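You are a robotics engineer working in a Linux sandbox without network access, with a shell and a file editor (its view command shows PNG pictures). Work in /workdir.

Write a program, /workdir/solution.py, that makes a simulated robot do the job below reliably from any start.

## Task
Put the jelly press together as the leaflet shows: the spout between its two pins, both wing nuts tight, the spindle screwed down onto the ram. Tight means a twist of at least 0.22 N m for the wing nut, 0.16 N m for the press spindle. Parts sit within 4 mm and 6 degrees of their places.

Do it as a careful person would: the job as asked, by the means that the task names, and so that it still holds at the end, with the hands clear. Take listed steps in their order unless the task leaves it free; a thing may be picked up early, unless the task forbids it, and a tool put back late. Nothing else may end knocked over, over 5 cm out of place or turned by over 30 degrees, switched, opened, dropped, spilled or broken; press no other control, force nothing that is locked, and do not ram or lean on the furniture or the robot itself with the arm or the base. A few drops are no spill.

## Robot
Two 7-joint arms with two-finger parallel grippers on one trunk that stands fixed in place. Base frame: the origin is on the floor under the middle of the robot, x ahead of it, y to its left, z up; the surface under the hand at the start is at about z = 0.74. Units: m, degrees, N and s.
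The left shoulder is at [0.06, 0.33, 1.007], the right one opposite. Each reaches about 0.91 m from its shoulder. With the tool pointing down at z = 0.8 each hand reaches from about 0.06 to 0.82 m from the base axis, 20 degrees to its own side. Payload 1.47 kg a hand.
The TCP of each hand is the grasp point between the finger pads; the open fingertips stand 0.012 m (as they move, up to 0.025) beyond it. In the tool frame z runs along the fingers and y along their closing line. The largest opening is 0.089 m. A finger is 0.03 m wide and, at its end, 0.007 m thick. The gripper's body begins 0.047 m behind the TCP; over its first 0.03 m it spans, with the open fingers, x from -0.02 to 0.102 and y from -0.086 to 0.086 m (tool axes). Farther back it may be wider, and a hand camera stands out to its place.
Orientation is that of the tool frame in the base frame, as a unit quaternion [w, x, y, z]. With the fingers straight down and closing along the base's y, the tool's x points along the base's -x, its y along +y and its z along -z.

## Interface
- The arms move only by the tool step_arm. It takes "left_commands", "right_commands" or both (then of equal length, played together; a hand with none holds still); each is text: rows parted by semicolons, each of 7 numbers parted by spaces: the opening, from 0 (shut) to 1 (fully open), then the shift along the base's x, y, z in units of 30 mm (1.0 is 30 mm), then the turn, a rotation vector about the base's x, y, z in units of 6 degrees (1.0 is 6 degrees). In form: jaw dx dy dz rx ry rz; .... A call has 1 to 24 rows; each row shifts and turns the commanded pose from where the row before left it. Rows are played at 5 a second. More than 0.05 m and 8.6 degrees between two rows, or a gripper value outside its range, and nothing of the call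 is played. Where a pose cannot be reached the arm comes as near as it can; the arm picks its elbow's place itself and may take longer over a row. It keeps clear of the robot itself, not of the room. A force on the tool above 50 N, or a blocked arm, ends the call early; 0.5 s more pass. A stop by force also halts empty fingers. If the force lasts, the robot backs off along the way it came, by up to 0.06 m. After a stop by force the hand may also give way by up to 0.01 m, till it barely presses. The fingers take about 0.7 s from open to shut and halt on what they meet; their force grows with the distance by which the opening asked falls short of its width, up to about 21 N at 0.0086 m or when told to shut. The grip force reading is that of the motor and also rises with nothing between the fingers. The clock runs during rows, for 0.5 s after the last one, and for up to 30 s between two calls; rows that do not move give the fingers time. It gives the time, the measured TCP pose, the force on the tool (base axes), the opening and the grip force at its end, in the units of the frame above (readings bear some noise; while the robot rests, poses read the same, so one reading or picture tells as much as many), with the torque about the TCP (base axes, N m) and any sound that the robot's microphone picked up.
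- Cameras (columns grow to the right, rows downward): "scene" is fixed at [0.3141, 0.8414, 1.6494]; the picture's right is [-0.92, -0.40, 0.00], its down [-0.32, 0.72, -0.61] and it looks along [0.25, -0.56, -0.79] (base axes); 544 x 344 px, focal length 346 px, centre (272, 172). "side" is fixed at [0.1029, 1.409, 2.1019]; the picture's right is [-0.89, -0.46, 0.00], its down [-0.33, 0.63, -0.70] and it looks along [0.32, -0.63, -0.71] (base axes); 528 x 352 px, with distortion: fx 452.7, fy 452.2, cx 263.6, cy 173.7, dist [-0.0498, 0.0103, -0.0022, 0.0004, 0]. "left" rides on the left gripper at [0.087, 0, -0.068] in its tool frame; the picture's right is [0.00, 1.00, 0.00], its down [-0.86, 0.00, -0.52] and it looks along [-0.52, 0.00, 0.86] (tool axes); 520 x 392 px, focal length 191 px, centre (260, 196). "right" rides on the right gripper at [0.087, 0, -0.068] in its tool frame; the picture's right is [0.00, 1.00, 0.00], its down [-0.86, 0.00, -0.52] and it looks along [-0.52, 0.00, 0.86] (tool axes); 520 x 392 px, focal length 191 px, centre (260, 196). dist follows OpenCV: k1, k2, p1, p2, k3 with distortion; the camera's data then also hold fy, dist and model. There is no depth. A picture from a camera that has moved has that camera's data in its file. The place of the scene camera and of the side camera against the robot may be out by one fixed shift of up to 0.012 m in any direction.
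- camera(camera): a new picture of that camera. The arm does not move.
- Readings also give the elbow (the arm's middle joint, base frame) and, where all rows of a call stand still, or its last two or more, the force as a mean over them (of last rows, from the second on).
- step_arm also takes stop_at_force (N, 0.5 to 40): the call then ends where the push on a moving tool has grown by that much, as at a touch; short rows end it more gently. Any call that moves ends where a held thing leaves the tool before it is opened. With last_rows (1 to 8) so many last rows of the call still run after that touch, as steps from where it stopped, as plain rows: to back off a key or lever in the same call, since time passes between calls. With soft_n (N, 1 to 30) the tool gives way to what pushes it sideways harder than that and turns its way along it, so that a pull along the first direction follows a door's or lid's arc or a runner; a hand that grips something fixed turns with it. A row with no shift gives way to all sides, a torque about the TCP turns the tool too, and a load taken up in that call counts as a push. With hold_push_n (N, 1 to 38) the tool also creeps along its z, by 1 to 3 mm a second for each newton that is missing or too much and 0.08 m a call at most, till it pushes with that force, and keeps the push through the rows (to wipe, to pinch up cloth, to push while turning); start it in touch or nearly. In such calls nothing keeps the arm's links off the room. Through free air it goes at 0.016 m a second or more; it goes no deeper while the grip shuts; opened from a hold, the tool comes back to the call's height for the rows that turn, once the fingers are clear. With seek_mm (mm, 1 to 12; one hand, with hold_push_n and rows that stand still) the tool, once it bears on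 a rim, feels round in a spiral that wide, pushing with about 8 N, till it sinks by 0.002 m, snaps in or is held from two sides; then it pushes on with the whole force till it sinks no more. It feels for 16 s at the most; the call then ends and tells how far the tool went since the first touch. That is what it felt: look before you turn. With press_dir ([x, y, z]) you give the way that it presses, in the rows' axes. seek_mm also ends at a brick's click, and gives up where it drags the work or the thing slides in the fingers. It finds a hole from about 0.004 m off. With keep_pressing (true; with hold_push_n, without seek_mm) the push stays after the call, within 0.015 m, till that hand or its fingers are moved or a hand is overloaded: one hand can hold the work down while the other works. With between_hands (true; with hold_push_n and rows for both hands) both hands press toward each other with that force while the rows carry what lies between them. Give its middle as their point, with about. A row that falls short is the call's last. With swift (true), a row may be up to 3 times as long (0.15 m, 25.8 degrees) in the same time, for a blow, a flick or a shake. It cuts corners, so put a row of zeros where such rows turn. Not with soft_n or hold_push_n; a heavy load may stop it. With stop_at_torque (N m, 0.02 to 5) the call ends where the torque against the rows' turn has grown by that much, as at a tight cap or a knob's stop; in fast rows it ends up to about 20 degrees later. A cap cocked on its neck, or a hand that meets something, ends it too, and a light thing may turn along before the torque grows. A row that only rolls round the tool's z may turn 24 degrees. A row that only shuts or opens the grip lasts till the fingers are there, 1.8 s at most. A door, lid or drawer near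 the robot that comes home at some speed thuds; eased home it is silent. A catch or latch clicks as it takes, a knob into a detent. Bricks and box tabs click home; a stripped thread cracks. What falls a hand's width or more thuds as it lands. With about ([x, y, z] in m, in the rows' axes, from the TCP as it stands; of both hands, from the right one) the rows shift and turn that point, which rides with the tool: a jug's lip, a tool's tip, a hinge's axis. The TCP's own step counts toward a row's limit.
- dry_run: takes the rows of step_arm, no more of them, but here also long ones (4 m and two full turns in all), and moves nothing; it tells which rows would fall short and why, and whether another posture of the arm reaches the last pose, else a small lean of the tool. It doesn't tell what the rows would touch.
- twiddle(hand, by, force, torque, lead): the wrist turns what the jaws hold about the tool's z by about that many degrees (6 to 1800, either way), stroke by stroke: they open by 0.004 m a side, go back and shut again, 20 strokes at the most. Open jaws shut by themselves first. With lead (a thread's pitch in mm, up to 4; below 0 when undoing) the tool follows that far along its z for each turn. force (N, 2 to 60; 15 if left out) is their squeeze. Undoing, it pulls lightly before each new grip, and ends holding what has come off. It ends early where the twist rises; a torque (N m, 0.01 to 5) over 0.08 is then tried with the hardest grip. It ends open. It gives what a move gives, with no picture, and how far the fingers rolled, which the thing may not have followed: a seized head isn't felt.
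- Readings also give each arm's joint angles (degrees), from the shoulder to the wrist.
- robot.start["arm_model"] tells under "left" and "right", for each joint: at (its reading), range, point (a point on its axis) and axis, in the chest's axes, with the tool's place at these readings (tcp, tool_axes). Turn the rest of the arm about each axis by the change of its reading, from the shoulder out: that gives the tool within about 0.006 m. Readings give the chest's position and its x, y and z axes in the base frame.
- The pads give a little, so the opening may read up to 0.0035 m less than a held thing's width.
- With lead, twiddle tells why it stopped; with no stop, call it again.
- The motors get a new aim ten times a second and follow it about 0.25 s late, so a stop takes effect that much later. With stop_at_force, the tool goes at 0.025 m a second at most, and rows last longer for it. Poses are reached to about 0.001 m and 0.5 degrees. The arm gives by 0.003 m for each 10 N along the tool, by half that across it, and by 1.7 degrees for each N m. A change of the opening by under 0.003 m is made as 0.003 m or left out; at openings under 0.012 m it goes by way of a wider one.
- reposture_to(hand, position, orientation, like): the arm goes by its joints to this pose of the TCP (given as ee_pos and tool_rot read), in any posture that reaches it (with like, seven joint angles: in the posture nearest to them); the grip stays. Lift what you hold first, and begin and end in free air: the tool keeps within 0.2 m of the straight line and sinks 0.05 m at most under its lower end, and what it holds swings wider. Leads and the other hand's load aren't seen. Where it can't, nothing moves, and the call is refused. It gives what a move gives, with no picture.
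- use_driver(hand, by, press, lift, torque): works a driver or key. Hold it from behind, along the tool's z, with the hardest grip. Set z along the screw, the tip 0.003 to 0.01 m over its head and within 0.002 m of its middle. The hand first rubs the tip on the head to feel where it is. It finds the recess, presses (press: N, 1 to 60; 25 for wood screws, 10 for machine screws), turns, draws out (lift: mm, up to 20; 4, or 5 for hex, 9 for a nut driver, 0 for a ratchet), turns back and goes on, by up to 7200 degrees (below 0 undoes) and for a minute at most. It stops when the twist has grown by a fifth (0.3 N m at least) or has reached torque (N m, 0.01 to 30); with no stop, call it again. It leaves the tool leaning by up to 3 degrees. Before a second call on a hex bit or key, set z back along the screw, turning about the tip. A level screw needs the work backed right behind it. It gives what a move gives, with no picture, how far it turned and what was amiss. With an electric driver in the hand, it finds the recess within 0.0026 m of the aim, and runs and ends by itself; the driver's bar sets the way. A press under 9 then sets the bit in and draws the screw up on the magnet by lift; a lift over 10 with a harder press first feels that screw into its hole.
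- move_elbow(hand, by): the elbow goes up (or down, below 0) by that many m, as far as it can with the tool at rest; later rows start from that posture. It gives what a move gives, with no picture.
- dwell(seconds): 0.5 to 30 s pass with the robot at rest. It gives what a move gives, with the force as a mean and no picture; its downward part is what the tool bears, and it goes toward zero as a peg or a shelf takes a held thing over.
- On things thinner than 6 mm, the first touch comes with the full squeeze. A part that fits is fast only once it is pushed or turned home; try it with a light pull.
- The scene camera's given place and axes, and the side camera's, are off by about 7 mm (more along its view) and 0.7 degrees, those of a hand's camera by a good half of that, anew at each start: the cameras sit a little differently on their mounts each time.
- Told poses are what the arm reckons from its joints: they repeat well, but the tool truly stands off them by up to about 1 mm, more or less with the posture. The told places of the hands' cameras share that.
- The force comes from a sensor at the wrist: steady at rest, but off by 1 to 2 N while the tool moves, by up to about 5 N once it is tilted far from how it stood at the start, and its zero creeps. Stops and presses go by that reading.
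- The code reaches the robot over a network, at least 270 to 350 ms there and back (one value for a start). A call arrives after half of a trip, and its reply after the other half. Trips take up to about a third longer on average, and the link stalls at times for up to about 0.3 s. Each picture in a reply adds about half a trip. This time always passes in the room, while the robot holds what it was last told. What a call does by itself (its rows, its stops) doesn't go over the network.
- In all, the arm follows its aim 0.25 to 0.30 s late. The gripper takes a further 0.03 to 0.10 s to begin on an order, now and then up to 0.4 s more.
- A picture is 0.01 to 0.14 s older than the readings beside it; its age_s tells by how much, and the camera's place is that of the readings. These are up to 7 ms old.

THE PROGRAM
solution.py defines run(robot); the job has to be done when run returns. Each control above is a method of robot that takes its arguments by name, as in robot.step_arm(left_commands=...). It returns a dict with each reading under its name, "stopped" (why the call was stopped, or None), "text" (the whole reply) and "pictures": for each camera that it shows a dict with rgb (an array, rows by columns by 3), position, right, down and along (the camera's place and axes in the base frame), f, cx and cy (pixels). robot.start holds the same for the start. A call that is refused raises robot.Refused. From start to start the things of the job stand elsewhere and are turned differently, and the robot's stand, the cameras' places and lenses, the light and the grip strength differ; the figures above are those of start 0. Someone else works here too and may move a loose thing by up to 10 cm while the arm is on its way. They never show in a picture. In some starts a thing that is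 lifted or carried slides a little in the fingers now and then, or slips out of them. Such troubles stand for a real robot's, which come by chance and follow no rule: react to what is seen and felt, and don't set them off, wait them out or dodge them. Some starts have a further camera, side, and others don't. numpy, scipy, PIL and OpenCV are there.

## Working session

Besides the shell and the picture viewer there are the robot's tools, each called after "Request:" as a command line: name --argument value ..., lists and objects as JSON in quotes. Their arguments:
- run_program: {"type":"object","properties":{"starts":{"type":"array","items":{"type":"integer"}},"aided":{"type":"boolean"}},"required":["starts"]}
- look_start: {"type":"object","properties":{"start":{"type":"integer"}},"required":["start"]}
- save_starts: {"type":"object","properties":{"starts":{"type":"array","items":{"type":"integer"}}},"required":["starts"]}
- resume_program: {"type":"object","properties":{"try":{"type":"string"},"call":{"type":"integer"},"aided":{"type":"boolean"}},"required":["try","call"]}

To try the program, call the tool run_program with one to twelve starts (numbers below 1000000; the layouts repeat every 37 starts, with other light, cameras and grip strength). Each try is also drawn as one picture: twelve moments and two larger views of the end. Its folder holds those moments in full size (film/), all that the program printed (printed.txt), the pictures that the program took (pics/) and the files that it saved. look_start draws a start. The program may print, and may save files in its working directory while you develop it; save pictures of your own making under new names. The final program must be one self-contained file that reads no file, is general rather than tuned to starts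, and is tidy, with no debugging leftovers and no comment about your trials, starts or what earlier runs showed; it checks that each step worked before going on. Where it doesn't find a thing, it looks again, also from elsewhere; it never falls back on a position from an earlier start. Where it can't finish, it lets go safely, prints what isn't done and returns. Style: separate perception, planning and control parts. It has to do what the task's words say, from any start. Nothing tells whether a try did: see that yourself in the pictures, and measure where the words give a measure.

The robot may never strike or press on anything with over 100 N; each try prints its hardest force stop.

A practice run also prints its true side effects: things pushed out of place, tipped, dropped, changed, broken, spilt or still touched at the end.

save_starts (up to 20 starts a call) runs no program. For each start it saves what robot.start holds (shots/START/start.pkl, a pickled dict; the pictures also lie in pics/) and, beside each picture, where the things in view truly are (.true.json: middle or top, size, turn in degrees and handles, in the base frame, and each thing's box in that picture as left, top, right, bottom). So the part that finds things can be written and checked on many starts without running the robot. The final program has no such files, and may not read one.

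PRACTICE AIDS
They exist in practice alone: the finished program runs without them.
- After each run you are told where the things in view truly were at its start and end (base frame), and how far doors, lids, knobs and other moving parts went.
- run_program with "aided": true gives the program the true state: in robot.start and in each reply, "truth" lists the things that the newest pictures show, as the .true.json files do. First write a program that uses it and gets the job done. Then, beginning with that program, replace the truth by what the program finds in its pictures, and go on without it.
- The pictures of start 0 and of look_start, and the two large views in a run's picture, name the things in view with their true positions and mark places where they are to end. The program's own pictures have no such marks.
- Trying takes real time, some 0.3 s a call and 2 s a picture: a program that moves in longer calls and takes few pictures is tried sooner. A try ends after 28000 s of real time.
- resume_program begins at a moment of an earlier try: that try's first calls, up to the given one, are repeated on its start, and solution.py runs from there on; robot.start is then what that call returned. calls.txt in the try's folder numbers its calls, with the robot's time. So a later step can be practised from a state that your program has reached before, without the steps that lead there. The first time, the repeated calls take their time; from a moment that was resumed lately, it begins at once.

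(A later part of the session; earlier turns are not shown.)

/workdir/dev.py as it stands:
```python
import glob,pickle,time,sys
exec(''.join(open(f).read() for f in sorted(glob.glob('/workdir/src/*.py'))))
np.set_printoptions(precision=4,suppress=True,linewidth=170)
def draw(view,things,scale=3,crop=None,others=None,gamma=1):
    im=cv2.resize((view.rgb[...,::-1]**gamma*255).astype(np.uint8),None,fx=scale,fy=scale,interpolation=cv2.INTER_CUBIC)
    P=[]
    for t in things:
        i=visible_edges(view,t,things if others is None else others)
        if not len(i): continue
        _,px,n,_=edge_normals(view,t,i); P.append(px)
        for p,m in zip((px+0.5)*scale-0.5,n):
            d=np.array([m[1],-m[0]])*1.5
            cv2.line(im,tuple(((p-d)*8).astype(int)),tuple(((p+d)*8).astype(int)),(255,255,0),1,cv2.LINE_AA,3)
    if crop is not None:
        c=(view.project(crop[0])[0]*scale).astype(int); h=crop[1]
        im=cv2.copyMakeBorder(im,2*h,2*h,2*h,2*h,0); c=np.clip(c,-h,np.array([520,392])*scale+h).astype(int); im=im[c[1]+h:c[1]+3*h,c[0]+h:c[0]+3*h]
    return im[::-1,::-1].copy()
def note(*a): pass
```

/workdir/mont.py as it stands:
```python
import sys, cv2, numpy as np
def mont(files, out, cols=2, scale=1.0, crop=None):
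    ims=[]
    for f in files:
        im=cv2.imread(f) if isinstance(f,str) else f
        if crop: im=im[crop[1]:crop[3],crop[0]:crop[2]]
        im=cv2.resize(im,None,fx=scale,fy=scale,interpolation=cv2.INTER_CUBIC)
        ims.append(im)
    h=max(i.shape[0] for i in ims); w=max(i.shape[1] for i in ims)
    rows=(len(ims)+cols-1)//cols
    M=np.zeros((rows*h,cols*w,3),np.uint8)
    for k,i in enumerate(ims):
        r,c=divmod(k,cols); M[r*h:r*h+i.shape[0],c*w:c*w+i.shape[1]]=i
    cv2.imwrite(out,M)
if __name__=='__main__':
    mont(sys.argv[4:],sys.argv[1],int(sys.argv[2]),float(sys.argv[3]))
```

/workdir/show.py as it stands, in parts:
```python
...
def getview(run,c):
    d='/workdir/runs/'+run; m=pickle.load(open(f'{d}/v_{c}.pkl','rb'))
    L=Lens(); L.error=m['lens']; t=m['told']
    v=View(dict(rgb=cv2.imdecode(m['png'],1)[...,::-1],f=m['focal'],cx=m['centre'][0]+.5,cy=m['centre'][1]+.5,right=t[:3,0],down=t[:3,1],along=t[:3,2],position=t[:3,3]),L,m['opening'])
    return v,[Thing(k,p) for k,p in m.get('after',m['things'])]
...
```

```bash
cd /workdir; grep -c "TIGHT.*True" runs/070_*/log.txt; cat sm.sh lg.sh; grep -n "LOST\|TAKE\|found stave\|no route" runs/070_start522/log.txt | tail -45 | cut -c1-200
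```

```text
runs/070_start520/log.txt:3
runs/070_start522/log.txt:0
runs/070_start524/log.txt:3
runs/070_start526/log.txt:3
runs/070_start528/log.txt:3
runs/070_start533/log.txt:3
runs/070_start550/log.txt:3
runs/070_start551/log.txt:3
runs/070_start553/log.txt:1
runs/070_start554/log.txt:3
#!/bin/bash
# sm.sh run [pattern]
for r in /workdir/runs/$1*; do echo "== $(basename $r) $(tail -1 $r/calls.txt)"; grep -E "${2:-SEATED|LOST|TROUBLE|MOVED|NOT CONF|RELAY|found nut}" $r/log.txt | sed 's/ [0-9]*s\]/]/; s/  */ /g; s/\[ /[/g' | python3 -c "
import sys,re
for l in sys.stdin: print(re.sub(r'(\d\.\d\d)\d+',r'\1',l.rstrip())[:${3:-120}])"; done
#!/bin/bash
# lg.sh run from to
awk -v a=$2 -v b=$3 '{n=substr($1,2)+0} n>=a && n<=b' $(ls -d /workdir/runs/$1* | head -1)/log.txt | sed 's/ [0-9]*s\]/]/; s/  */ /g; s/\[ /[/g' | cut -c1-${4:-170}
58:[56 80s] TAKE left pan [0.497 0.619 0.75 ] tilt 0 lean 0 width 0.006 opening 0.028
112:[99 89s] TAKE left ring [0.585 0.415 0.749] tilt 0 lean 0 width 0.024 opening 0.046
148:[124 98s] TAKE left stave [0.428 0.03  0.788] tilt 0 lean 0 width 0.031 opening 0.053
202:[162 101s] TAKE left stave [ 0.51  -0.016  0.788] tilt 0 lean 0 width 0.031 opening 0.053
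237:[186 103s] TAKE left stave [ 0.54  -0.058  0.788] tilt 0 lean 0 width 0.012 opening 0.034
277:[214 106s] TAKE left stave [0.381 0.033 0.788] tilt 0 lean 0 width 0.012 opening 0.034
315:[241 108s] TAKE right stave [ 0.541 -0.177  0.788] tilt 0 lean 0 width 0.012 opening 0.034
327:[252 108s] LOST the stave slipped out of the fingers
343:[263 113s] found stave [((0.57), ([ 0.448, -0.206,  0.753]), 94), ((0.07), ([ 0.515, -0.1  ,  0.775]), 90)]
347:[266 113s] TAKE right stave [ 0.468 -0.346  0.788] tilt 0 lean 0 width 0.006 opening 0.028
384:[291 115s] TAKE right stave [ 0.7   -0.257  0.788] tilt 0 lean 0 width 0.012 opening 0.034
422:[318 118s] TAKE left stave [0.719 0.01  0.788] tilt 0 lean 10 width 0.012 opening 0.034
461:[348 119s] TAKE left stave [0.685 0.3   0.788] tilt 0 lean 0 width 0.012 opening 0.034
500:[376 122s] TAKE right stave [ 0.534 -0.369  0.788] tilt 0 lean 0 width 0.012 opening 0.034
533:[402 123s] TAKE left stave [0.41  0.05  0.788] tilt 0 lean 0 width 0.012 opening 0.034
575:[431 128s] TAKE left stave [ 0.448 -0.206  0.753] tilt 94 lean 45 width 0.031 opening 0.045
586:[441 129s] LOST the stave was not gripped well
606:[457 131s] found stave [((0.61), ([ 0.447, -0.203,  0.752]), 93)]
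609:[459 135s] TAKE left stave [ 0.447 -0.203  0.752] tilt 93 lean 35 width 0.031 opening 0.045
620:[469 135s] LOST the stave was not gripped well
640:[485 138s] found stave [((0.62), ([ 0.447, -0.202,  0.752]), 93)]
643:[487 141s] TAKE left stave [ 0.447 -0.202  0.752] tilt 93 lean 35 width 0.031 opening 0.039
655:[498 141s] LOST the stave was not gripped well
675:[514 144s] found stave [((0.52), ([ 0.451, -0.192,  0.746]), 90)]
676:[514 159s] LOST there is no way to move the stave
687:[523 161s] found stave [((0.5), ([ 0.448, -0.192,  0.749]), 89)]
691:[525 180s] LOST there is no way to move the stave
705:[536 183s] found stave [((0.51), ([ 0.448, -0.192,  0.748]), 89)]
706:[536 204s] LOST there is no way to move the stave
717:[545 207s] found stave [((0.5), ([ 0.448, -0.192,  0.748]), 89)]
721:[547 226s] LOST there is no way to move the stave
735:[558 229s] found stave [((0.5), ([ 0.448, -0.192,  0.748]), 89)]
736:[558 244s] LOST there is no way to move the stave
747:[567 247s] found stave [((0.5), ([ 0.448, -0.192,  0.748]), 89)]
751:[569 267s] LOST there is no way to move the stave
765:[580 269s] found stave [((0.49), ([ 0.448, -0.192,  0.749]), 88)]
766:[580 285s] LOST there is no way to move the stave
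777:[589 288s] found stave [((0.51), ([ 0.448, -0.192,  0.748]), 89)]
781:[591 306s] LOST there is no way to move the stave
795:[602 309s] found stave [((0.51), ([ 0.451, -0.192,  0.748]), 88)]
796:[602 324s] LOST there is no way to move the stave
807:[611 327s] found stave [((0.52), ([ 0.451, -0.192,  0.748]), 88)]
811:[613 347s] LOST there is no way to move the stave
825:[624 350s] found stave [((0.52), ([ 0.452, -0.192,  0.748]), 88)]
826:[624 366s] LOST there is no way to move the stave
```

```bash
cd /workdir; cat src/g_grips.py
```

```text
# =============================================================================================
# Planning: grips, seats and transfers
# =============================================================================================

# Where a part can be pinched: a point between the pads, the closing line, the part's width there,
# how far below the point the fingers reach, and whether the pads meet only a small spot.
Pinch = namedtuple("Pinch", "point axis width depth price spot")
# The tool's pose in the part's frame once it holds it, and as the fingers begin to close.
Grip = namedtuple("Grip", "pose closing width price")
Take = namedtuple("Take", "hand thing grip opening")


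def pinches(point, axis, width, depths, price=0.0, degrees=(0,), spot=False):
    """Pinches in some turns about the part's z, each dearer the less deep the fingers reach."""
    return [Pinch(carry(turn(Z * angle * DEG), MM * np.array(point)),
                  carry(turn(Z * angle * DEG), axis), width * MM, depth * MM, price + 0.2 * k, spot)
            for angle in degrees for k, depth in enumerate(depths)]


LEANS = np.radians([0, 10, -10, 20, -20, 27, -27, 35, -35, 45, -45, 55, -55])
SIDES, ROUND_ABOUT = range(0, 360, 40), range(0, 180, 15)
PINCHES = {
    "pan": pinches((89.4, 0, 13), X, 6, [8.8], 0, range(40, 321, 20)),
    "ring": pinches((56, 0, 13), X, 24, [11, 3.5], 0, SIDES),
    "stave": [pinch for height, price in ((66, 0), (48, 0.1), (30, 0.4), (14, 0.5))
              for pinch in pinches((0, 0, height), Y, 11.8, [11, -3], price)
              + pinches((0, 0, height), X, 30.6, [5, 1, -2.7], price + 0.05)]
    + pinches((0, 0, 87), Y, 6, [8, 3], 0.2) + pinches((0, 0, 87), X, 27, [8, 3], 0.2),
    "hoop": pinches((62.2, 0, 12), X, 4.4, [10, 3.5], 0, SIDES),
    "ram": pinches((0, 0, 80), X, 31.2, [14, 6], 0, ROUND_ABOUT),
    "yoke": pinches((0, 0, 8), Y, 34.8, [7]),
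    "washer": (pinches((0, 0, 2), X, 21.8, [4.5], 0, ROUND_ABOUT, spot=True)
               + pinches((0, 0, 2), X, 21.8, [1.3], 1.5, ROUND_ABOUT, spot=True)),
    "nut": (pinches((0, 0, 17), Y, 3.4, [4])
            + pinches((0, 0, 18.5), X, 44.6, [5.3, 3.8], 0.3, spot=True)
            + pinches((0, 0, 11), Z, 22.2, [5, 2], 0.2) + pinches((0, 0, 6), Z, 12.2, [-2.5], 0.6)
            + pinches((0, 0, 9), X, 45, [2], 0.8)),
    "spindle": (pinches((0, 0, 67.3), Y, 49.5, [8], 0, (0, 60, 120))
                + pinches((0, 0, 67.3), X, 53, [12], 0.2, (0, 60, 120))
                + pinches((0, 0, 67.3), Z, 14.6, [-8], 0.2)
                + pinches((0, 0, 42), X, 11.6, [8], 0.4, range(0, 180, 30))),
}


def grips(kind, pose):
    """The grips on a part in a pose, from above or leaning about the closing line.

    Where that line slopes, the tool either slopes with it or stays level; then the pads turn the
    part into line, unless they meet only a spot of it. A wide part may jam as it turns.
    """
    found, back = [], inverse(pose)
    for pinch in PINCHES[kind]:
        point, axis = carry(pose, pinch.point), pose[:3, :3] @ pinch.axis
        slope = np.arcsin(np.clip(axis[2], -1, 1))
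        if abs(slope) > 55 * DEG:
            continue
        down = unit(axis[2] * axis - Z)
        aside = np.cross(axis, down)
        for lean, flip in itertools.product(LEANS[:-2] if pinch.spot else LEANS, (1, -1)):
            along, rise = np.cos(lean) * down + np.sin(lean) * aside, 0.015 * abs(np.sin(lean))
            offset = rise
            if pinch.spot:
                offset = 0.015 * np.cos(lean) - 1.2 * pinch.depth * np.tan(45 * DEG - abs(lean))
            tip = point + (pinch.depth - rise) * down + np.sign(lean) * offset * aside
            tool = shift(*tip - finger_length(pinch.width) * along)
            tool[:3, :3] = np.c_[np.cross(flip * axis, along), flip * axis, along]
            price = (pinch.price + 3 * pinch.spot * max(abs(lean) - 15 * DEG, 0)
                     + 0.5 * (kind == "spindle" and hides_foot(kind, back @ tool)))
            if abs(slope) < 27 * DEG:
                found.append(Grip(back @ tool, back @ tool, pinch.width, price))
            if 4 * DEG < abs(slope) < (20 if pinch.spot or pinch.width > 0.04 else 55) * DEG:
                level = back @ turned_about(point, aside * slope) @ tool
                held = level if pinch.spot else back @ tool
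                found.append(Grip(held, level, pinch.width, price + abs(slope)))
    return found


def tipping(kind, tool):
    """The poses, in its own frame, through which a part in a tool is tipped to be carried.

    The pan hangs with its far side down; held level, its weight would pry the fingers apart.
    """
    near = unit(origin(tool) * (1, 1, 0))
    far = near * (SHAPES[kind].corners @ near).min()
    angles = np.arange(0, 36 if kind == "pan" else 1, 5) * DEG
    return [turned_about(far, np.cross(near, Z) * angle) for angle in angles]


# How a part goes in: on what it sits, and where; its height over its seat when it may first
# touch, and when it is let go; how far it is turned so that its thread takes.
Fitting = namedtuple("Fitting", "base spots entry release twist", defaults=(0, 0))
FITTINGS = {
    "stand": Fitting("stand", [np.eye(4)], 0),
    "pan": Fitting("stand", [place(0, 0, PLATE, -90 * DEG)], 11 * MM),
    "ring": Fitting("pan", [shift(z=4 * MM)], 8 * MM),
    "stave": Fitting("ring", [turn(Z * NINTH * k) @ place(SOCKET, 0, 4 * MM, 90 * DEG)
                              for k in range(9)], 14 * MM),
    "hoop": Fitting("ring", [shift(z=81.5 * MM)], 18 * MM, 11.5 * MM),
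    "ram": Fitting("ring", [shift(z=18 * MM)], 81.3 * MM),
    "yoke": Fitting("stand", [shift(z=POST_TOP)], 30 * MM),
    "washer": Fitting("stand", [shift(x, 0, POST_TOP + 16 * MM) for x in (POST, -POST)],
                      14 * MM, 4 * MM),
    "nut": Fitting("washer", [shift(z=11 * MM)], 3 * MM, twist=45 * DEG),
    "spindle": Fitting("yoke", [shift(z=19 * MM)], 3 * MM, twist=45 * DEG),
}

# How a threaded part is driven home: its pitch and its travel; the height on it at which the
# fingertips work and their opening as they drive and as they go back; the angle of a stroke, and
# how much of it is play; the twist, in N m, that it is given.
Thread = namedtuple("Thread", "pitch travel height drive back stroke play twist")
THREADS = {
    "nut": Thread(1.25 * MM, 7.4 * MM, 8 * MM, 23 * MM, 55 * MM, 190 * DEG, 10 * DEG, 0.38),
    "spindle": Thread(5 * MM, 24.5 * MM, 58 * MM, 0, 60 * MM, 240 * DEG, 0, 0.3),
}


class Seat(namedtuple("Seat", "base local entry release twist", defaults=(0, 0, 0))):
    """A place for a part, in the frame of the thing that takes it, or on the table."""

    @property
    def pose(self):
        return self.base.pose @ self.local if self.base else self.local

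    def turned(self, motion):
        return self._replace(local=self.local @ motion)


def seats_for(world, kind):
    """All places for the parts of a kind."""
    base, spots, *fitting = FITTINGS[kind]
    return [Seat(thing, spot, *fitting) for thing in world.every(base) for spot in spots]


def seat_under(world, thing):
    """The seat in which a part sits, or on whose thread it runs; or None."""
    symmetry = KINDS[thing.kind].symmetry
    for seat in seats_for(world, thing.kind):
        off = inverse(seat.pose) @ thing.pose
        if seat.twist:
            off[2, 3] -= np.clip(off[2, 3], -THREADS[thing.kind].travel - 2 * MM, 0)
        turned = 0 if seat.twist or not symmetry else wrap(yaw_of(off), 2 * np.pi / symmetry)
        if norm(origin(off)) < 3.5 * MM and max(tilt_of(off), abs(turned)) < 5.5 * DEG:
            return seat
    return None


def driving_pose(chain, point, yaw):
    """The tool's pose with its fingertips round a point, leaning no more than the reach asks."""
    outward = np.cross(-Z, unit((point - chain.shoulder) * (1, 1, 0)))
    for lean in np.arange(0, 25) * DEG:
        tool = tool_pose(point + 0.008 * Z, yaw, outward * lean) @ shift(z=-0.017)
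        if chain.stretch(tool) < LONGEST_ARM - 2 * MM:
            return tool
    return None


def cheapest(options, extra):
    """Go through (least cost, option) pairs by their full cost, finding extra costs as needed."""
    waiting = []
    for count, (least, option) in enumerate(sorted(options, key=lambda pair: pair[0])):
        while waiting and waiting[0][0] <= least:
            yield heapq.heappop(waiting)[2]
        cost = least + extra(*option)
        if cost < np.inf:
            heapq.heappush(waiting, (cost, count, option))
    yield from (option for *_, option in sorted(waiting))


def crowding(gap):
    return np.inf if gap < 0.6 * MM else max(0.0, 1 - gap / (6 * MM)) ** 2


def column_gap(room, tool, opening, height=0.06):
    """The clearance of a hand that comes straight down to a pose."""
    gap = lowest(tool, opening) - TABLE + 5.3 * MM
    if gap < 5.3 * MM:
        return 0
    for lift in np.arange(0, height + MM, 0.015):
        gap = min(gap, room.gap(gripper(opening), raised(tool, lift), 6 * MM))
        if gap < 0:
            break
    return gap


def approach(room, thing, grip):
    """The opening with which to come down on a thing, and the cost of how close that is."""
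    tool, options = thing.pose @ grip.closing, []
    if (gripper(grip.width + 3 * MM).gap(carry(inverse(grip.pose), thing.shape.cloud), MM) < 0
            or room.gap(gripper(grip.width), tool, MM) < -1.5 * MM):
        return 0, np.inf
    for margin in (11 * MM, 7 * MM, 4 * MM, 2.5 * MM):
        opening = max(grip.width + 2 * margin, 0.013)
        cost = crowding(column_gap(room, tool, opening)) + 2 * crowding(margin - MM)
        cost += 9 * (column_gap(Room(thing.cloud), raised(tool, MM), opening, 0.02) < 0.6 * MM)
        options.append((cost, -opening))
        if cost == 0:
            break
    cost, opening = min(options)
    sight = np.linspace(origin(raised(tool, 0.03) @ CAMERA_ON_TOOL), thing.middle, 30)[:-4]
    hidden = room.tree.query(sight, distance_upper_bound=6 * MM)[0].min() < np.inf
    return -opening, cost + 0.3 * hidden if cost < 9 else np.inf


def parting(width):
    """The opening with which a part is let go."""
    return max(width + 7 * MM, 0.013)


def put_efforts(chain, grip, goals, seat, most_lean):
    """How awkward it is to bring a gripped part to each of some poses, fitted like a seat.

    A part is never let go with one finger under it.
    """
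    efforts = chain.effort(shift(z=seat.entry + 5 * MM) @ goals @ grip.pose)
    if seat.twist:
        efforts = np.maximum(efforts, chain.effort(goals @ turn(-Z * seat.twist) @ grip.pose))
    tools = goals @ grip.pose
    return np.where((lean_of(tools) < most_lean) & (abs(tools[:, 2, 1]) < 0.45), efforts, np.inf)


def put_crowding(room, grip, seat):
    tool = raised(seat.pose, seat.release) @ grip.pose
    return crowding(column_gap(room, tool, parting(grip.width)))


def tipping_cost(room, chain, kind, pose, grip):
    tools = [pose @ tip @ grip.pose for tip in tipping(kind, grip.pose)[1:]]
    return max((chain.effort(tool) - lean_of(tool)
                + crowding(room.gap(gripper(grip.width), tool) / 3) for tool in tools), default=0)


class Planner:
    """Chooses the hand, the grip and the place for each move of a part."""

    def __init__(self, world, chains):
        self.world, self.chains, self.failed = world, chains, []

    def distrust(self, tool, width):
        """The cost of a grip's likeness to those that have just failed."""
        likeness = [int(width == other_width) + int(apart(tool, other)[1] < 25 * DEG)
                    for other, other_width in self.failed]
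        return 0.25 * sum(likeness) if likeness.count(2) < 3 else np.inf

    def room(self, *without, balls=()):
        clouds = [thing.cloud for thing in self.world.besides(*without)]
        return Room(np.vstack([np.zeros((0, 3))] + clouds), balls)

    def next_seat(self, kind):
        """The next place for a part of a kind, in each of the turns that it may have there.

        Places at the end of the arms' reach come first, then those that are close to a post.
        """
        def urgency(seat):
            tool = tool_pose(origin(seat.pose) + 0.1 * Z, 0)
            stretch = min(chain.stretch(tool) for chain in self.chains.values())
            return max(stretch, LONGEST_ARM), abs(carry(inverse(stand.pose), origin(seat.pose))[0])

        (stand,), taken = self.world.every("stand"), self.world.fitted(kind)
        seat = max((seat for seat in seats_for(self.world, kind) if all(
            norm((origin(seat.pose) - origin(other.pose))[:2]) > 0.015 for other in taken)),
            key=urgency)
        turns = 24 if seat.twist else KINDS[kind].symmetry or 12
        return [seat.turned(turn(Z * 2 * np.pi * k / turns)) for k in range(turns)]

    def transfers(self, things, seats, most_lean, prices=0):
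        """Takes, each with a seat, by which a thing gets to one of the seats; the best first."""
        if not seats:
            return
        rooms = {thing: self.room(thing) for thing in things}
        goals, options = np.array([seat.pose for seat in seats]), []
        for thing in things:
            ways = prices + 0.3 * norm(goals[:, :3, 3] - origin(thing.pose))
            for grip, (hand, chain) in itertools.product(grips(thing.kind, thing.pose),
                                                         self.chains.items()):
                tool = thing.pose @ grip.closing
                pick = chain.effort(tool) + grip.price + self.distrust(tool, grip.width)
                if pick < np.inf:
                    costs = pick + ways + put_efforts(chain, grip, goals, seats[0], most_lean)
                    options += [(costs[i], (hand, thing, grip, seats[i]))
                                for i in np.argsort(costs)[:6] if costs[i] < np.inf]
        approaches = {}

        def extra(hand, thing, grip, seat):
            room, ends = rooms[thing], (thing.pose, raised(seat.pose, seat.entry))
            if id(grip) not in approaches:
                approaches[id(grip)] = approach(room, thing, grip)
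            if approaches[id(grip)][1] == np.inf:
                return np.inf
            return approaches[id(grip)][1] + put_crowding(room, grip, seat) + sum(
                tipping_cost(room, self.chains[hand], thing.kind, end, grip) for end in ends)

        for hand, thing, grip, seat in cheapest(options, extra):
            yield Take(hand, thing, grip, approaches[id(grip)][0]), seat

    def direct(self, things, most_lean):
        """Transfers of one of some parts straight to its seat."""
        kind = things[0].kind
        things = [thing for thing in things if kind == "spindle" or tilt_of(thing.pose) < 30 * DEG]
        return self.transfers(things, self.next_seat(kind), most_lean)

    def relays(self, thing, most_lean, chain, shunned):
        """Transfers of a part to a place on the table from which an arm can take it to its seat.

        It is tipped away from the robot if it has to be laid down. Squat parts may be set down
        tilted, as they right themselves.
        """
        rest = rests_of(thing.moved(turn(Y * 10 * DEG) @ thing.pose))[0]
        room, finals = self.room(thing), self.next_seat(thing.kind)
        goals, onward = np.array([seat.pose for seat in finals]), []
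        for grip in grips(thing.kind, rest):
            efforts = put_efforts(chain, grip, goals, finals[0], most_lean)
            costs = (efforts[i] + put_crowding(room, grip, finals[i])
                     for i in np.argsort(efforts)[:6] if efforts[i] < np.inf)
            onward.append((grip, chain, next((cost for cost in costs if cost < np.inf), np.inf)))
        places, prices = self.waiting_places(thing, rest, onward, shunned)
        steps = {"nut": 3, "ram": 2, "washer": 4}.get(thing.kind, 0) * lying(thing)
        tilts, drop = 12 * DEG * np.arange(-steps, steps + 1), 4 * MM * (thing.kind in SMALL)
        rests = [resting(thing.shape, X * tilt) @ rest for tilt in tilts]
        seats = [Seat(None, pose @ rest, drop, drop) for pose in places for rest in rests]
        return self.transfers([thing], seats, np.pi, (prices[:, None] + abs(tilts)).ravel())

    def detours(self, thing):
        """Transfers of a lying part to a place where it lies free and can be stood up."""
        seats, prices = [], []
        for rest in rests_of(thing)[1:]:
            onward = [(grip, chain, lean_of(grip.pose)) for grip in grips(thing.kind, rest)
                      if lean_of(grip.pose) < 70 * DEG for chain in self.chains.values()]
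            places, more = self.waiting_places(thing, rest, onward)
            seats += [Seat(None, pose @ rest, 8 * MM, 8 * MM) for pose in places]
            prices += list(more)
        return self.transfers([thing], seats, np.pi, np.array(prices))

    def waiting_places(self, thing, rest, onward, shunned=()):
        """Free places at which a part at rest can be taken by a grip that goes on, with costs."""
        places, prices = self.free_places(thing, rest)
        best, alone = np.full(len(places), np.inf), Thing(thing.kind, raised(rest, TABLE))
        for grip, chain, cost in onward:
            if cost < np.inf and approach(Room([]), alone, grip)[1] < np.inf:
                best = np.minimum(best, chain.effort(places @ rest @ grip.pose) + grip.price + cost)
        for pose in shunned:
            best[norm(places[:, :2, 3] - origin(pose)[:2]) < 0.1] = np.inf
        return places[best < np.inf], (prices + best)[best < np.inf]

    def free_places(self, thing, rest):
        """Poses on the table with room for a part, and the cost of how crowded each is."""
        outline = self.world.outline
        cells = grid(outline.min(0), outline.max(0), 0.025).reshape(-1, 3)
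        extent = norm(carry(rest, thing.shape.corners)[:, :2]).max()
        points = np.vstack([other.cloud for other in self.world.besides(thing)])
        gaps = cKDTree(points[:, :2]).query(cells[:, :2])[0] - extent
        edge = depth_inside(outline, cells) - extent
        reach = np.max([norm(cells - chain.shoulder) for chain in self.chains.values()], 0)
        prices = 8 * np.maximum(0.07 - gaps, 0) + 8 * np.maximum(0.07 - edge, 0)
        usable = np.flatnonzero((gaps > 0.015) & (edge > 0.02) & (reach < 1.15))
        angles = np.arange(0, 360, 20) * DEG
        places = [place(*cells[i], angle) for i in usable for angle in angles]
        return np.reshape(places, (-1, 4, 4)), np.repeat(prices[usable], len(angles))
```

```bash
cd /workdir; ./lg.sh 070_start522 241 252 150 | tail -14; ./lg.sh 070_start522 431 441 150; ./lg.sh 070_start522 487 499 150; ls runs/070_start522/v_* | tail -42 | xargs -n1 basename | tr '\n' ' '; cat show.py; cat off.py
```

```text
[241] TAKE right stave [0.541 -0.177 0.788] tilt 0 lean 0 width 0.012 opening 0.034
[242] . r 15x[240.6 372.7 0. 0. 0.1 -57.8] p [541.3 -176.6 1078.8] F [-0.3, -0.3, -0.1] T [0.04, -0.05, 0.0] w34.0 g0 
[243] confirm stave 0.460 [-0.085 0.306 0. ] 0.490 [-0.819 0.797 0. ] [0. -0. -1.538]
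[244] . r 3x[-0.1 -0.7 0. 0.1 0.1 -0.2] p [541.1 -178.1 1079. ] F [-0.1, -0.4, 0.0] T [0.05, -0.02, 0.0] w34.0 g0 
[245] . r 12x[0.1 0.8 -207.6 -0.4 -0.2 0.3] {'stop_at_force': 10} p [541.4 -176.8 871.3] F [-0.1, -0.2, 0.0] T [0.04, -0.01, 0.01] w34.0 g0 
[246] confirm stave 0.380 [-0.102 0.223 0. ] 0.390 [-1.299 0.504 0. ] [0. -0. -0.779]
[247] . r 3x[0.1 -0.1 -3.1 0.1 0.1 -0.2] p [541.5 -176.6 867.7] F [-0.1, -0.4, 0.0] T [0.06, -0.02, 0.01] w34.0 g0 
[248] . r 12x[0. -0.3 -47.4 0.1 0.1 0.2] {'stop_at_force': 4} p [541.5 -177.1 820.9] F [0.0, -0.3, -0.1] T [0.04, 0.01, 0.0] w34.0 g0 
[249] . r 3x[0. 0. 0. 0. 0. 0.] p [541.5 -177.1 821.1] F [0.1, -0.2, 0.0] T [0.06, 0.0, 0.01] w12.0 g22 
[250] . r 9x[0. 0. 30. 0. 0. 0.] {'stop_at_force': 8} p [541.5 -176.9 851.2] F [0.0, -0.3, -0.3] T [0.04, -0.01, 0.0] w12.0 g22 
[251] inhand stave 0.510 0.530 [-0. -0. 0.1] [0. -0. -0.] 
[252] . r 22x[-6.3 103.5 154.8 0.1 0. 101.4] p [537.9 -119.2 1006.6] F [-0.1, -0.3, -0.1] T [0.04, -0.01, 0.0] w0.0 g17 stopped in row 16 (right hand)
[252] LOST the stave slipped out of the fingers
[252] CHECKPOINT ['stave']
[431] confirm stave 0.250 [-0.067 0.026 -0.001] 0.360 [-0.281 0.531 -0.281] [0.026 -0.309 0.111]
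[431] SEATED stave True [0.509 0.217 -0.28 ] [-0.28 -0.133 0.111]
[431] CHECKPOINT ['stave']
[431] CHECKPOINT ['stave']
[431] TAKE left stave [0.448 -0.206 0.753] tilt 94 lean 45 width 0.031 opening 0.045
[432] . l 22x[-82.4 -168.6 70. 21.5 -27.8 -130.6] p [536. -48.4 978.7] F [0.0, 0.8, 0.3] T [-0.11, 0.02, -0.1] w44.0 g0 
[433] . l 18x[-77.2 -158.8 -0.1 64.7 -35.7 -104.5] p [458.2 -207.7 979. ] F [0.1, 0.5, -0.1] T [-0.07, 0.03, -0.12] w44.0 g0 
[434] confirm stave 0.210 [-0.043 0.006 0. ] 0.400 [-1.825 0.951 0. ] [0. 0. -1.488]
[435] . l 3x[-1.2 1.3 0. 0.1 -0. -1.4] p [457.2 -206.7 978.6] F [0.2, 0.4, 0.1] T [-0.04, 0.07, -0.12] w44.0 g0 
[436] . l 10x[-0.2 0.3 -166.3 0.2 -0. -0.2] {'stop_at_force': 10} p [456.9 -206.2 812.4] F [-0.1, 0.3, 0.1] T [-0.04, 0.03, -0.09] w44.0 g0 
[437] confirm stave 0.260 [0.007 -0.13 0. ] 0.350 [1.048 -0.632 0. ] [-0. 0. 1.066]
[438] . l 3x[1.2 -0.8 -4.1 -0.3 -0.3 1.3] p [458.3 -206.6 808.6] F [0.0, 0.4, -0.3] T [-0.06, 0.01, -0.1] w44.0 g0 
[439] . l 7x[-0.2 -0.4 -23.8 0.2 -0.1 0.2] {'stop_at_force': 4} p [458.7 -207. 790.3] F [0.0, 0.7, -0.2] T [-0.08, 0.01, -0.14] w44.0 g0 stopped in ro
[440] . l 3x[0. 0. 0. 0. 0. 0.] p [458.9 -207. 790.6] F [0.1, 0.6, -0.3] T [-0.08, 0.01, -0.13] w44.0 g0 
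[441] . l 6x[0. 0. 27.5 0. 0. 0. ] p [458.8 -206.6 818. ] F [0.1, 0.6, -0.1] T [-0.07, 0.02, -0.13] w44.0 g0 
[441] LOST the stave was not gripped well
[441] CHECKPOINT ['stave']
[487] . r 2x[-0.6 -0.9 -0.8 -0.2 0.1 -0.1] {'stop_at_force': 10} p [300.3 -550.9 1079.1] F [0.1, -1.2, 0.0] T [0.18, 0.02, -0.01] w88.8 g0 
[487] TAKE left stave [0.447 -0.202 0.752] tilt 93 lean 35 width 0.031 opening 0.039
[488] . l 22x[144.5 -689. 0. 28.8 -37.2 -121.1] p [444.6 -138.7 1079.6] F [-0.2, 0.7, -0.1] T [-0.1, -0.01, -0.11] w39.2 g0 
[489] . l 3x[14.2 -65.1 0.1 6.2 -4.2 -10.2] p [459.4 -203.1 1079.7] F [-0.1, 0.5, -0.1] T [-0.08, 0.0, -0.1] w39.2 g0 
[490] confirm stave 0.500 [0.029 -0.237 0. ] 0.600 [-0.849 -3.25 0. ] [-0. -0. 3.741]
[491] . l 3x[-1.3 -2.8 0. -0.2 0. 3.7] p [457.8 -205.9 1079.7] F [-0.2, 0.6, -0.2] T [-0.09, -0.03, -0.1] w39.2 g0 
[492] . l 15x[0.3 -0. -277.7 -0. -0. -0. ] {'stop_at_force': 10} p [458.1 -206.3 802.4] F [-0.5, 0.2, 0.3] T [-0.03, -0.01, -0.06] w39.2 g0 
[493] confirm stave 0.210 [0.188 0.113 0. ] 0.220 [0.442 0.344 0. ] [-0. -0. -0.149]
[494] . l 3x[0.3 0.1 -4. -0.1 0.1 -0. ] p [459. -205.6 798.4] F [-0.1, 0.5, -0.1] T [-0.06, 0.0, -0.09] w39.2 g0 
[495] . l 5x[-0.6 -0.6 -14.7 0.1 -0.4 -0.1] {'stop_at_force': 4} p [458.4 -206.1 784.4] F [0.2, 1.0, 1.2] T [-0.08, 0.01, -0.08] w38.8 g0 
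[496] . l 3x[0. 0. 0. 0. 0. 0.] p [458.1 -206.4 784.3] F [-0.4, 0.7, -0.3] T [-0.09, -0.05, -0.11] w0.0 g18 
[497] . l 3x[0. 0. 0. 0. 0. 0.] p [458.2 -206.4 784.3] F [-0.3, 0.8, -0.1] T [-0.08, -0.06, -0.11] w38.8 g0 
[498] . l 5x[0. 0. 18.7 0. 0. 0. ] p [457.9 -206.4 802.7] F [-0.4, 0.4, 0.2] T [-0.05, 0.0, -0.09] w38.8 g0 
[498] LOST the stave was not gripped well
[498] CHECKPOINT ['stave']
[499] . l 22x[0. 0. 80.6 -35.2 36.1 110.7] p [458.4 -206.4 882.4] F [-0.3, 0.0, 0.1] T [0.0, -0.06, -0.02] w38.8 g0 
v_514.pkl v_516.pkl v_518.pkl v_523.pkl v_527.pkl v_53.pkl v_534.pkl v_536.pkl v_538.pkl v_540.pkl v_545.pkl v_549.pkl v_556.pkl v_558.pkl v_560.pkl v_562.pkl v_567.pkl v_571.pkl v_578.pkl v_58.pkl v_580.pkl v_582.pkl v_584.pkl v_589.pkl v_593.pkl v_600.pkl v_602.pkl v_604.pkl v_606.pkl v_61.pkl v_611.pkl v_615.pkl v_622.pkl v_624.pkl v_70.pkl v_72.pkl v_75.pkl v_78.pkl v_84.pkl v_88.pkl v_90.pkl v_95.pkl """show.py run call[,call..] [scale] [crop half px] [kind]: the program's pictures with the beliefs at the next look overlaid"""
from dev import *
from mont import mont
import os
def getview(run,c):
    d='/workdir/runs/'+run; m=pickle.load(open(f'{d}/v_{c}.pkl','rb'))
    L=Lens(); L.error=m['lens']; t=m['told']
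    v=View(dict(rgb=cv2.imdecode(m['png'],1)[...,::-1],f=m['focal'],cx=m['centre'][0]+.5,cy=m['centre'][1]+.5,right=t[:3,0],down=t[:3,1],along=t[:3,2],position=t[:3,3]),L,m['opening'])
    return v,[Thing(k,p) for k,p in m.get('after',m['things'])]
if __name__=='__main__':
    run=sys.argv[1]; sc=float(sys.argv[3]) if len(sys.argv)>3 else 1.5; h=int(sys.argv[4]) if len(sys.argv)>4 else 0; ims=[]
    for c in sys.argv[2].split(','):
        v,K=getview(run,int(c.rstrip('r')))
        if v is None: continue
        tip=carry(v.tool,(0,0,float(sys.argv[5]) if len(sys.argv)>5 else 0.04))
        ims.append(draw(v,[] if c.endswith('r') else K,sc,(tip,h) if h else None))
    mont(ims,'v/a.png',max(1,min(len(ims),int(1900/ims[0].shape[1]))),1)
"""offline restore of a checkpoint"""
import os,sys
os.makedirs('/tmp/off',exist_ok=True); os.chdir('/tmp/off')
import glob
exec(''.join(open(f).read() for f in sorted(glob.glob('/workdir/src/*.py')))+open('/workdir/devtail.py').read())
def note(*a): print(" ".join("%.3f" % x if isinstance(x, float) else str(x) for x in a).replace("np.float64", "").replace("array", ""))
class Fake:
    Refused=Exception; start=None
def load(run,call):
    run=os.path.basename(sorted(glob.glob('/workdir/runs/%s*'%run))[0])
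    return restore(Fake(),run,call)
def getview(run,c):
    d=sorted(glob.glob('/workdir/runs/%s*'%run))[0]; m=pickle.load(open(f'{d}/v_{c}.pkl','rb'))
    L=Lens(); L.error=m['lens']; L.table=m.get('table',L.table); t=m['told']
    return View(dict(rgb=cv2.imdecode(m['png'],1)[...,::-1],f=m['focal'],cx=m['centre'][0]+.5,cy=m['centre'][1]+.5,right=t[:3,0],down=t[:3,1],along=t[:3,2],position=t[:3,3]),L,m['opening'])
def getviews(run,a,b):
    d=sorted(glob.glob('/workdir/runs/%s*'%run))[0]
    return [getview(run,c) for c in range(a,b+1) if os.path.exists(f'{d}/v_{c}.pkl')]
```

```bash
cd /workdir; grep -n "LOST\|TAKE\|found nut\|no route\|RELAY" runs/070_start553/log.txt | tail -42 | head -22 | cut -c1-200
```

```text
409:[301 90s] RELAY to [0.51  0.185 0.74 ] 0.000
411:[301 90s] TAKE left stave [0.51  0.185 0.788] tilt 0 lean 0 width 0.012 opening 0.034
449:[328 93s] TAKE right stave [ 0.615 -0.222  0.788] tilt 0 lean 0 width 0.012 opening 0.034
477:[351 93s] RELAY to [0.535 0.16  0.74 ] 0.000
487:[357 94s] TAKE left stave [0.535 0.16  0.788] tilt 0 lean 0 width 0.012 opening 0.034
522:[381 95s] TAKE left hoop [ 0.647 -0.023  0.748] tilt 0 lean 0 width 0.004 opening 0.026
563:[414 103s] TAKE left ram [0.746 0.681 0.788] tilt 0 lean 20 width 0.031 opening 0.053
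591:[437 103s] RELAY to [0.66 0.61 0.74] 0.000
593:[437 104s] TAKE left ram [0.66  0.611 0.788] tilt 0 lean 0 width 0.031 opening 0.053
636:[473 105s] TAKE left yoke [0.404 0.234 0.751] tilt 0 lean 0 width 0.035 opening 0.057
668:[497 107s] TAKE left washer [ 0.551 -0.15   0.758] tilt 0 lean 0 width 0.022 opening 0.044
704:[522 108s] TAKE left washer [ 0.593 -0.15   0.758] tilt 0 lean 0 width 0.022 opening 0.044
756:[565 114s] found nut [((0.66), ([ 0.5  , -0.15 ,  0.759]), 0), ((0.59), ([ 0.405, -0.156,  0.747]), 103)]
763:[570 114s] TAKE left nut [ 0.5   -0.15   0.759] tilt 0 lean 0 width 0.003 opening 0.025
902:[687 120s] TAKE right nut [ 0.405 -0.156  0.747] tilt 103 lean 13 width 0.045 opening 0.067
914:[698 121s] LOST the nut slipped out of the fingers
927:[712 132s] found nut [((0.55), ([ 0.565, -0.073,  0.751]), 0), ((0.37), ([ 0.672, -0.142,  0.778]), 28)]
928:[712 134s] LOST there is no way to move the nut
943:[726 136s] found nut [((0.67), ([ 0.566, -0.072,  0.751]), 0)]
944:[726 139s] LOST there is no way to move the nut
956:[738 141s] found nut [((0.68), ([ 0.565, -0.072,  0.751]), 0)]
957:[738 144s] LOST there is no way to move the nut
```

```bash
cd /workdir; ls runs/070_start553/v_7[0-2]* | xargs -n1 basename | tr '\n' ' '; python show.py 070_start522 434r,437r,493r,507r,509r,514r 1.0 2>&1 | tail -1; ls runs/070_start522/v_5[01]?.pkl | xargs -n1 basename | tr '\n' ' '
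```

```text
v_701.pkl v_703.pkl v_706.pkl v_712.pkl v_715.pkl v_72.pkl v_722.pkl v_724.pkl v_726.pkl v_728.pkl FileNotFoundError: [Errno 2] No such file or directory: '/workdir/runs/070_start522/v_507.pkl'
v_509.pkl v_511.pkl v_514.pkl v_516.pkl v_518.pkl 
```

```bash
cd /workdir; python - <<'E'
from show import *
from mont import mont
ims=[]
for run,c,p,h in (('070_start522',434,(0.448,-0.206,0.75),70),('070_start522',437,(0.448,-0.206,0.75),130),('070_start522',509,(0.448,-0.2,0.75),70),('070_start522',514,(0.448,-0.2,0.75),70),
                  ('070_start553',712,(0.565,-0.073,0.75),70),('070_start553',722,(0.565,-0.073,0.75),70),('070_start553',724,(0.565,-0.073,0.75),70),('070_start553',726,(0.565,-0.073,0.75),70)):
    v,K=getview(run,c)
    ims.append(draw(v,K if c in (437,514,726) else [],210/h,(np.array(p),h)))
mont(ims,'v/a.png',4,1)
E
```

```text
(no output)
```

View /workdir/v/a.png

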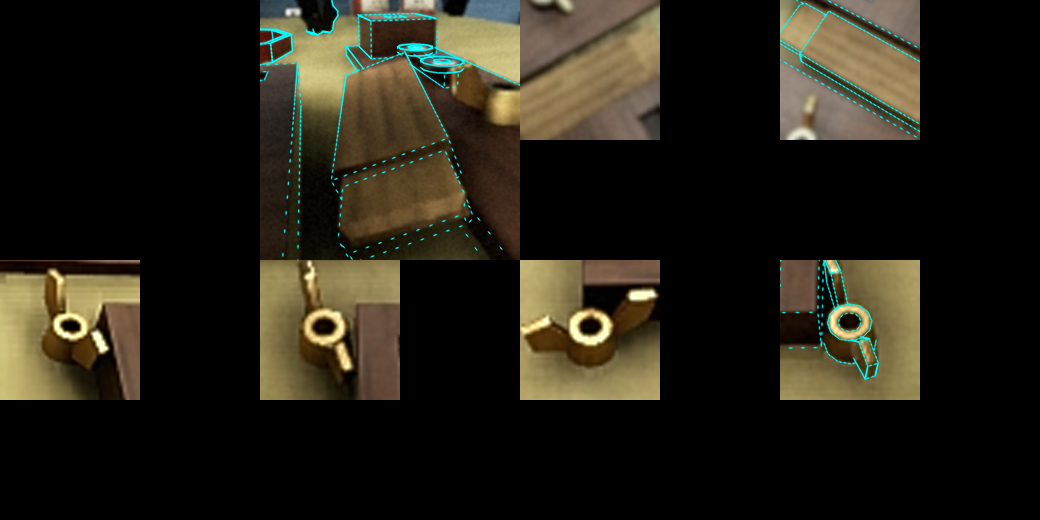

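```bash
cd /workdir; cat src/f_route.py; ls runs/070_start522/ck_5* runs/070_start553/ck_7* | xargs -n1 basename | tr '\n' ' '
```

```text
# =============================================================================================
# Planning: reach, clearance and routes
# =============================================================================================

LONGEST_ARM = 0.642       # from shoulder to wrist, with the elbow still a little bent
FLANGE = 0.247            # from the TCP back to the level of the wrist joint
WRIST_OFFSET = 0.076      # from the tool's axis to the wrist joint
ROW_SHIFT, ROW_TURN = 0.035, 8 * DEG
OVER_LOOSE_THINGS = TABLE + 0.115
BERTH = 0.02              # clearance kept while crossing the table

Load = namedtuple("Load", "shape pose")               # a held part; its pose is in the tool's frame
Route = namedtuple("Route", "across down joints")


class Chain:
    """The joints of one arm."""

    def __init__(self, model, chest):
        self.zero, self.limits = np.radians(model["at"]), np.radians(model["range"])
        self.points = carry(chest, model["point"])
        self.axes = unit(np.array(model["axis"]) @ chest[:3, :3].T)
        self.shoulder = self.points[0]
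        self.tool = chest @ shift(*model["tcp"])
        self.tool[:3, :3] = chest[:3, :3] @ np.array(model["tool_axes"]).T
        quarter, half = (np.array([turned_about(p, a * angle)
                                   for p, a in zip(self.points, self.axes)])
                         for angle in (np.pi / 2, np.pi))
        self.fixed = (np.eye(4) + half) / 2
        self.cosine, self.sine = np.eye(4) - self.fixed, quarter - self.fixed

    def forward(self, joints):
        """The tool's pose, and a point and the direction of each joint's axis."""
        angles = (joints - self.zero)[:, None, None]
        frames = np.array(list(itertools.accumulate(
            self.fixed + np.cos(angles) * self.cosine + np.sin(angles) * self.sine, np.matmul)))
        points, axes = (np.einsum("nij,nj->ni", frames[:, :3, :3], v)
                        for v in (self.points, self.axes))
        return frames[-1] @ self.tool, points + frames[:, :3, 3], axes

    def solve(self, joints, tool, moving=np.ones(7), rounds=12):
        """The joints that the least motion leads to for this pose, or None."""
        for _ in range(rounds):
            now, points, axes = self.forward(joints)
            error = np.r_[origin(tool) - origin(now), turn_vector(tool @ inverse(now))]
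            if norm(error) < 1e-3:
                inside = np.all(np.abs(joints - self.limits.mean(1))
                                < np.ptp(self.limits, axis=1) / 2 - 3 * DEG)
                return joints if inside else None
            slopes = np.hstack([np.cross(axes, origin(now) - points), axes]) * moving[:, None]
            step = slopes @ np.linalg.solve(slopes.T @ slopes + 1e-4 * np.eye(6), error)
            joints = joints + step * min(1, 0.3 / np.abs(step).max())
        return None

    def elbow_up(self, tool):
        """The joints for a pose with the upper arm not rolled, or None."""
        guess = np.radians([0, 10, 0, 100, 0, 90, 0])
        guess[0] = azimuth(origin(tool) - self.shoulder) * self.axes[0, 2]
        return self.solve(guess, tool, np.arange(7) != 2, 40)

    def stretch(self, tools):
        """About how far the wrist stands from the shoulder at each pose."""
        axis = tools[..., :3, 2]
        back = self.shoulder - tools[..., :3, 3] + FLANGE * axis
        along = np.sum(back * axis, -1)
        return np.hypot(along, norm(back - along[..., None] * axis) - WRIST_OFFSET)

    def wrist_angle(self, tools):
        """About how far the last joint is turned from the middle of its range at each pose."""
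        side, axis = tools[..., :3, 0], tools[..., :3, 2]
        level = side + (axis - Z) * side[..., 2:] / (1.0001 - axis[..., 2:])
        out = tools[..., :3, 3] - self.shoulder
        return wrap(np.arctan2(level[..., 1], level[..., 0]) - np.arctan2(out[..., 1], out[..., 0]))

    def effort(self, tools):
        """How awkward each pose is for the arm; infinite if it is out of reach."""
        lean, stretch, wrist = lean_of(tools), self.stretch(tools), abs(self.wrist_angle(tools))
        cost = lean + 10 * np.maximum(stretch - 0.61, 0) + np.maximum(wrist - 125 * DEG, 0)
        return np.where((lean < 58 * DEG) & (stretch < LONGEST_ARM) & (wrist < 155 * DEG),
                        cost, np.inf)

    def pulled_in(self, tool):
        """The pose, drawn level toward the shoulder till it is within reach."""
        inward = unit((self.shoulder - origin(tool)) * (1, 1, 0))
        for _ in range(20):
            excess = self.stretch(tool) - LONGEST_ARM
            if excess < 0.1 * MM:
                break
            tool = shift(*inward * excess) @ tool
        return tool

    def balls(self, joints):
        """Middles of balls that cover the links; the first ones cover the column."""
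        tool, points, axes = self.forward(joints)
        bones = [self.shoulder - 0.26 * Z, *points[[0, 2, 3, 4]],
                 origin(tool) - FLANGE * tool[:3, 2]]
        bulge = points[4] + 0.04 * np.sign(self.shoulder[1]) * axes[5]
        housing = [bulge, bulge + 0.05 * unit(points[3] - points[4])]
        return np.vstack([np.linspace(a, b, n) for a, b, n in
                          zip(bones, bones[1:], (7, 7, 2, 9, 3))] + housing)


class Room:
    """What a moving hand must keep clear of: points on things, and balls on the robot."""

    LINK = 0.06

    def __init__(self, points, robot_balls=()):
        self.points = np.reshape(points, (-1, 3))
        self.balls = np.reshape(robot_balls, (-1, 3))
        self.tree = cKDTree(self.points)

    def gap(self, shape, pose, enough=BERTH):
        """The clearance of a body from the things, the table aside."""
        near = self.tree.query_ball_point(carry(pose, shape.middle), shape.radius + enough,
                                          return_sorted=False)
        gap = shape.gap(carry(inverse(pose), self.points[near]), enough)
        return min(gap, shape.gap(carry(inverse(pose), self.balls), enough + self.LINK) - self.LINK)

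    def hand_gap(self, tool, opening, load=None, enough=BERTH):
        gap = self.gap(gripper(opening), tool, enough)
        return min(gap, self.gap(load.shape, tool @ load.pose, enough)) if load else gap

    def links_clear(self, balls):
        """Whether an arm's moving links are clear of the table, the things and the robot."""
        balls = balls[14:]
        others = norm(balls[:, None] - self.balls[7:]).min(initial=1) - 2 * self.LINK
        things = self.tree.query(balls, distance_upper_bound=0.1)[0].min() - self.LINK
        return min(others, things, balls[:, 2].min() - self.LINK - TABLE) > 0.005


def lowest(tool, opening, load=None):
    """The height of the lowest point of a hand and what it holds."""
    low = carry(tool, gripper(opening).corners)[:, 2].min()
    return min(low, carry(tool @ load.pose, load.shape.corners)[:, 2].min()) if load else low


def glide(start, end, spin=None, when=(0, 1), step=ROW_SHIFT):
    """Tool poses along a line, turning by spin about the vertical over a part of the way."""
    (yaw, lean), (last_yaw, last_lean) = yaw_and_lean(start), yaw_and_lean(end)
    spin = wrap(last_yaw - yaw) if spin is None else spin
    moves = norm(origin(end) - origin(start)) / step
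    turns = 1.05 * np.hypot(spin, norm(last_lean - lean)) / ROW_TURN
    knots = np.unique([0, *when, 1])
    poses = []
    for a, b in zip(knots, knots[1:]):
        count = max(moves * (b - a), turns if a == when[0] else 0, 1e-6)
        for t in np.linspace(a, b, int(np.ceil(count)) + 1)[1:]:
            share = np.interp(t, when, (0, 1))
            poses.append(tool_pose(origin(start) + t * (origin(end) - origin(start)),
                                   yaw + share * spin, lean + share * (last_lean - lean)))
    return poses


def follow(chain, joints, poses, room):
    """The joints at the end of a way, or None if the arm can't go it."""
    for pose in poses:
        joints = chain.solve(joints, pose)
        if joints is None or not room.links_clear(chain.balls(joints)):
            return None
    return joints


def find_route(chain, joints, start, goal, room, opening, load=None):
    """A route that leads up, across and down to the goal; or None."""
    def column(foot, height):
        line = glide(foot, raised(foot, height - foot[2, 3]), step=0.02)
        return [foot] + [chain.pulled_in(pose) for pose in line]

    def clear(poses, margin):
        return all(room.hand_gap(pose, opening, load, margin + MM) >= margin for pose in poses)

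    margins = [min(most, room.hand_gap(end, opening, load) - slack)
               for end, most, slack in ((start, 0, 2 * MM), (goal, 3 * MM, 0.7 * MM))]
    base = max(end[2, 3] + max(0, OVER_LOOSE_THINGS - lowest(end, opening, load))
               for end in (start, goal))
    spin = wrap(yaw_and_lean(goal)[0] - yaw_and_lean(start)[0])
    for height in base + np.array([0, 0.02, 0.045, 0.07, 0.1, 0.14, 0.18, 0.23]):
        up, down = column(start, height), column(goal, height)[::-1]
        if not (clear(up, margins[0]) and clear(down, margins[1])):
            continue
        for way, when in itertools.product((spin, spin - np.copysign(2 * np.pi, spin)),
                                           ((0, 1), (0.5, 1), (0, 0.5))):
            across = [chain.pulled_in(pose) for pose in glide(up[-1], down[0], way, when)]
            if min(lowest(pose, opening, load) for pose in across) < OVER_LOOSE_THINGS - 0.01:
                continue
            if clear(across, BERTH - MM):
                end = follow(chain, joints, up[1:] + across + down[1:], room)
                if end is not None:
                    return Route(up[1:] + across, down[1:], end)
    return None
ck_514.pkl ck_525.pkl ck_53.pkl ck_536.pkl ck_547.pkl ck_558.pkl ck_569.pkl ck_580.pkl ck_591.pkl ck_712.pkl ck_726.pkl ck_738.pkl ck_750.pkl ck_762.pkl ck_774.pkl ck_786.pkl ck_798.pkl 
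```

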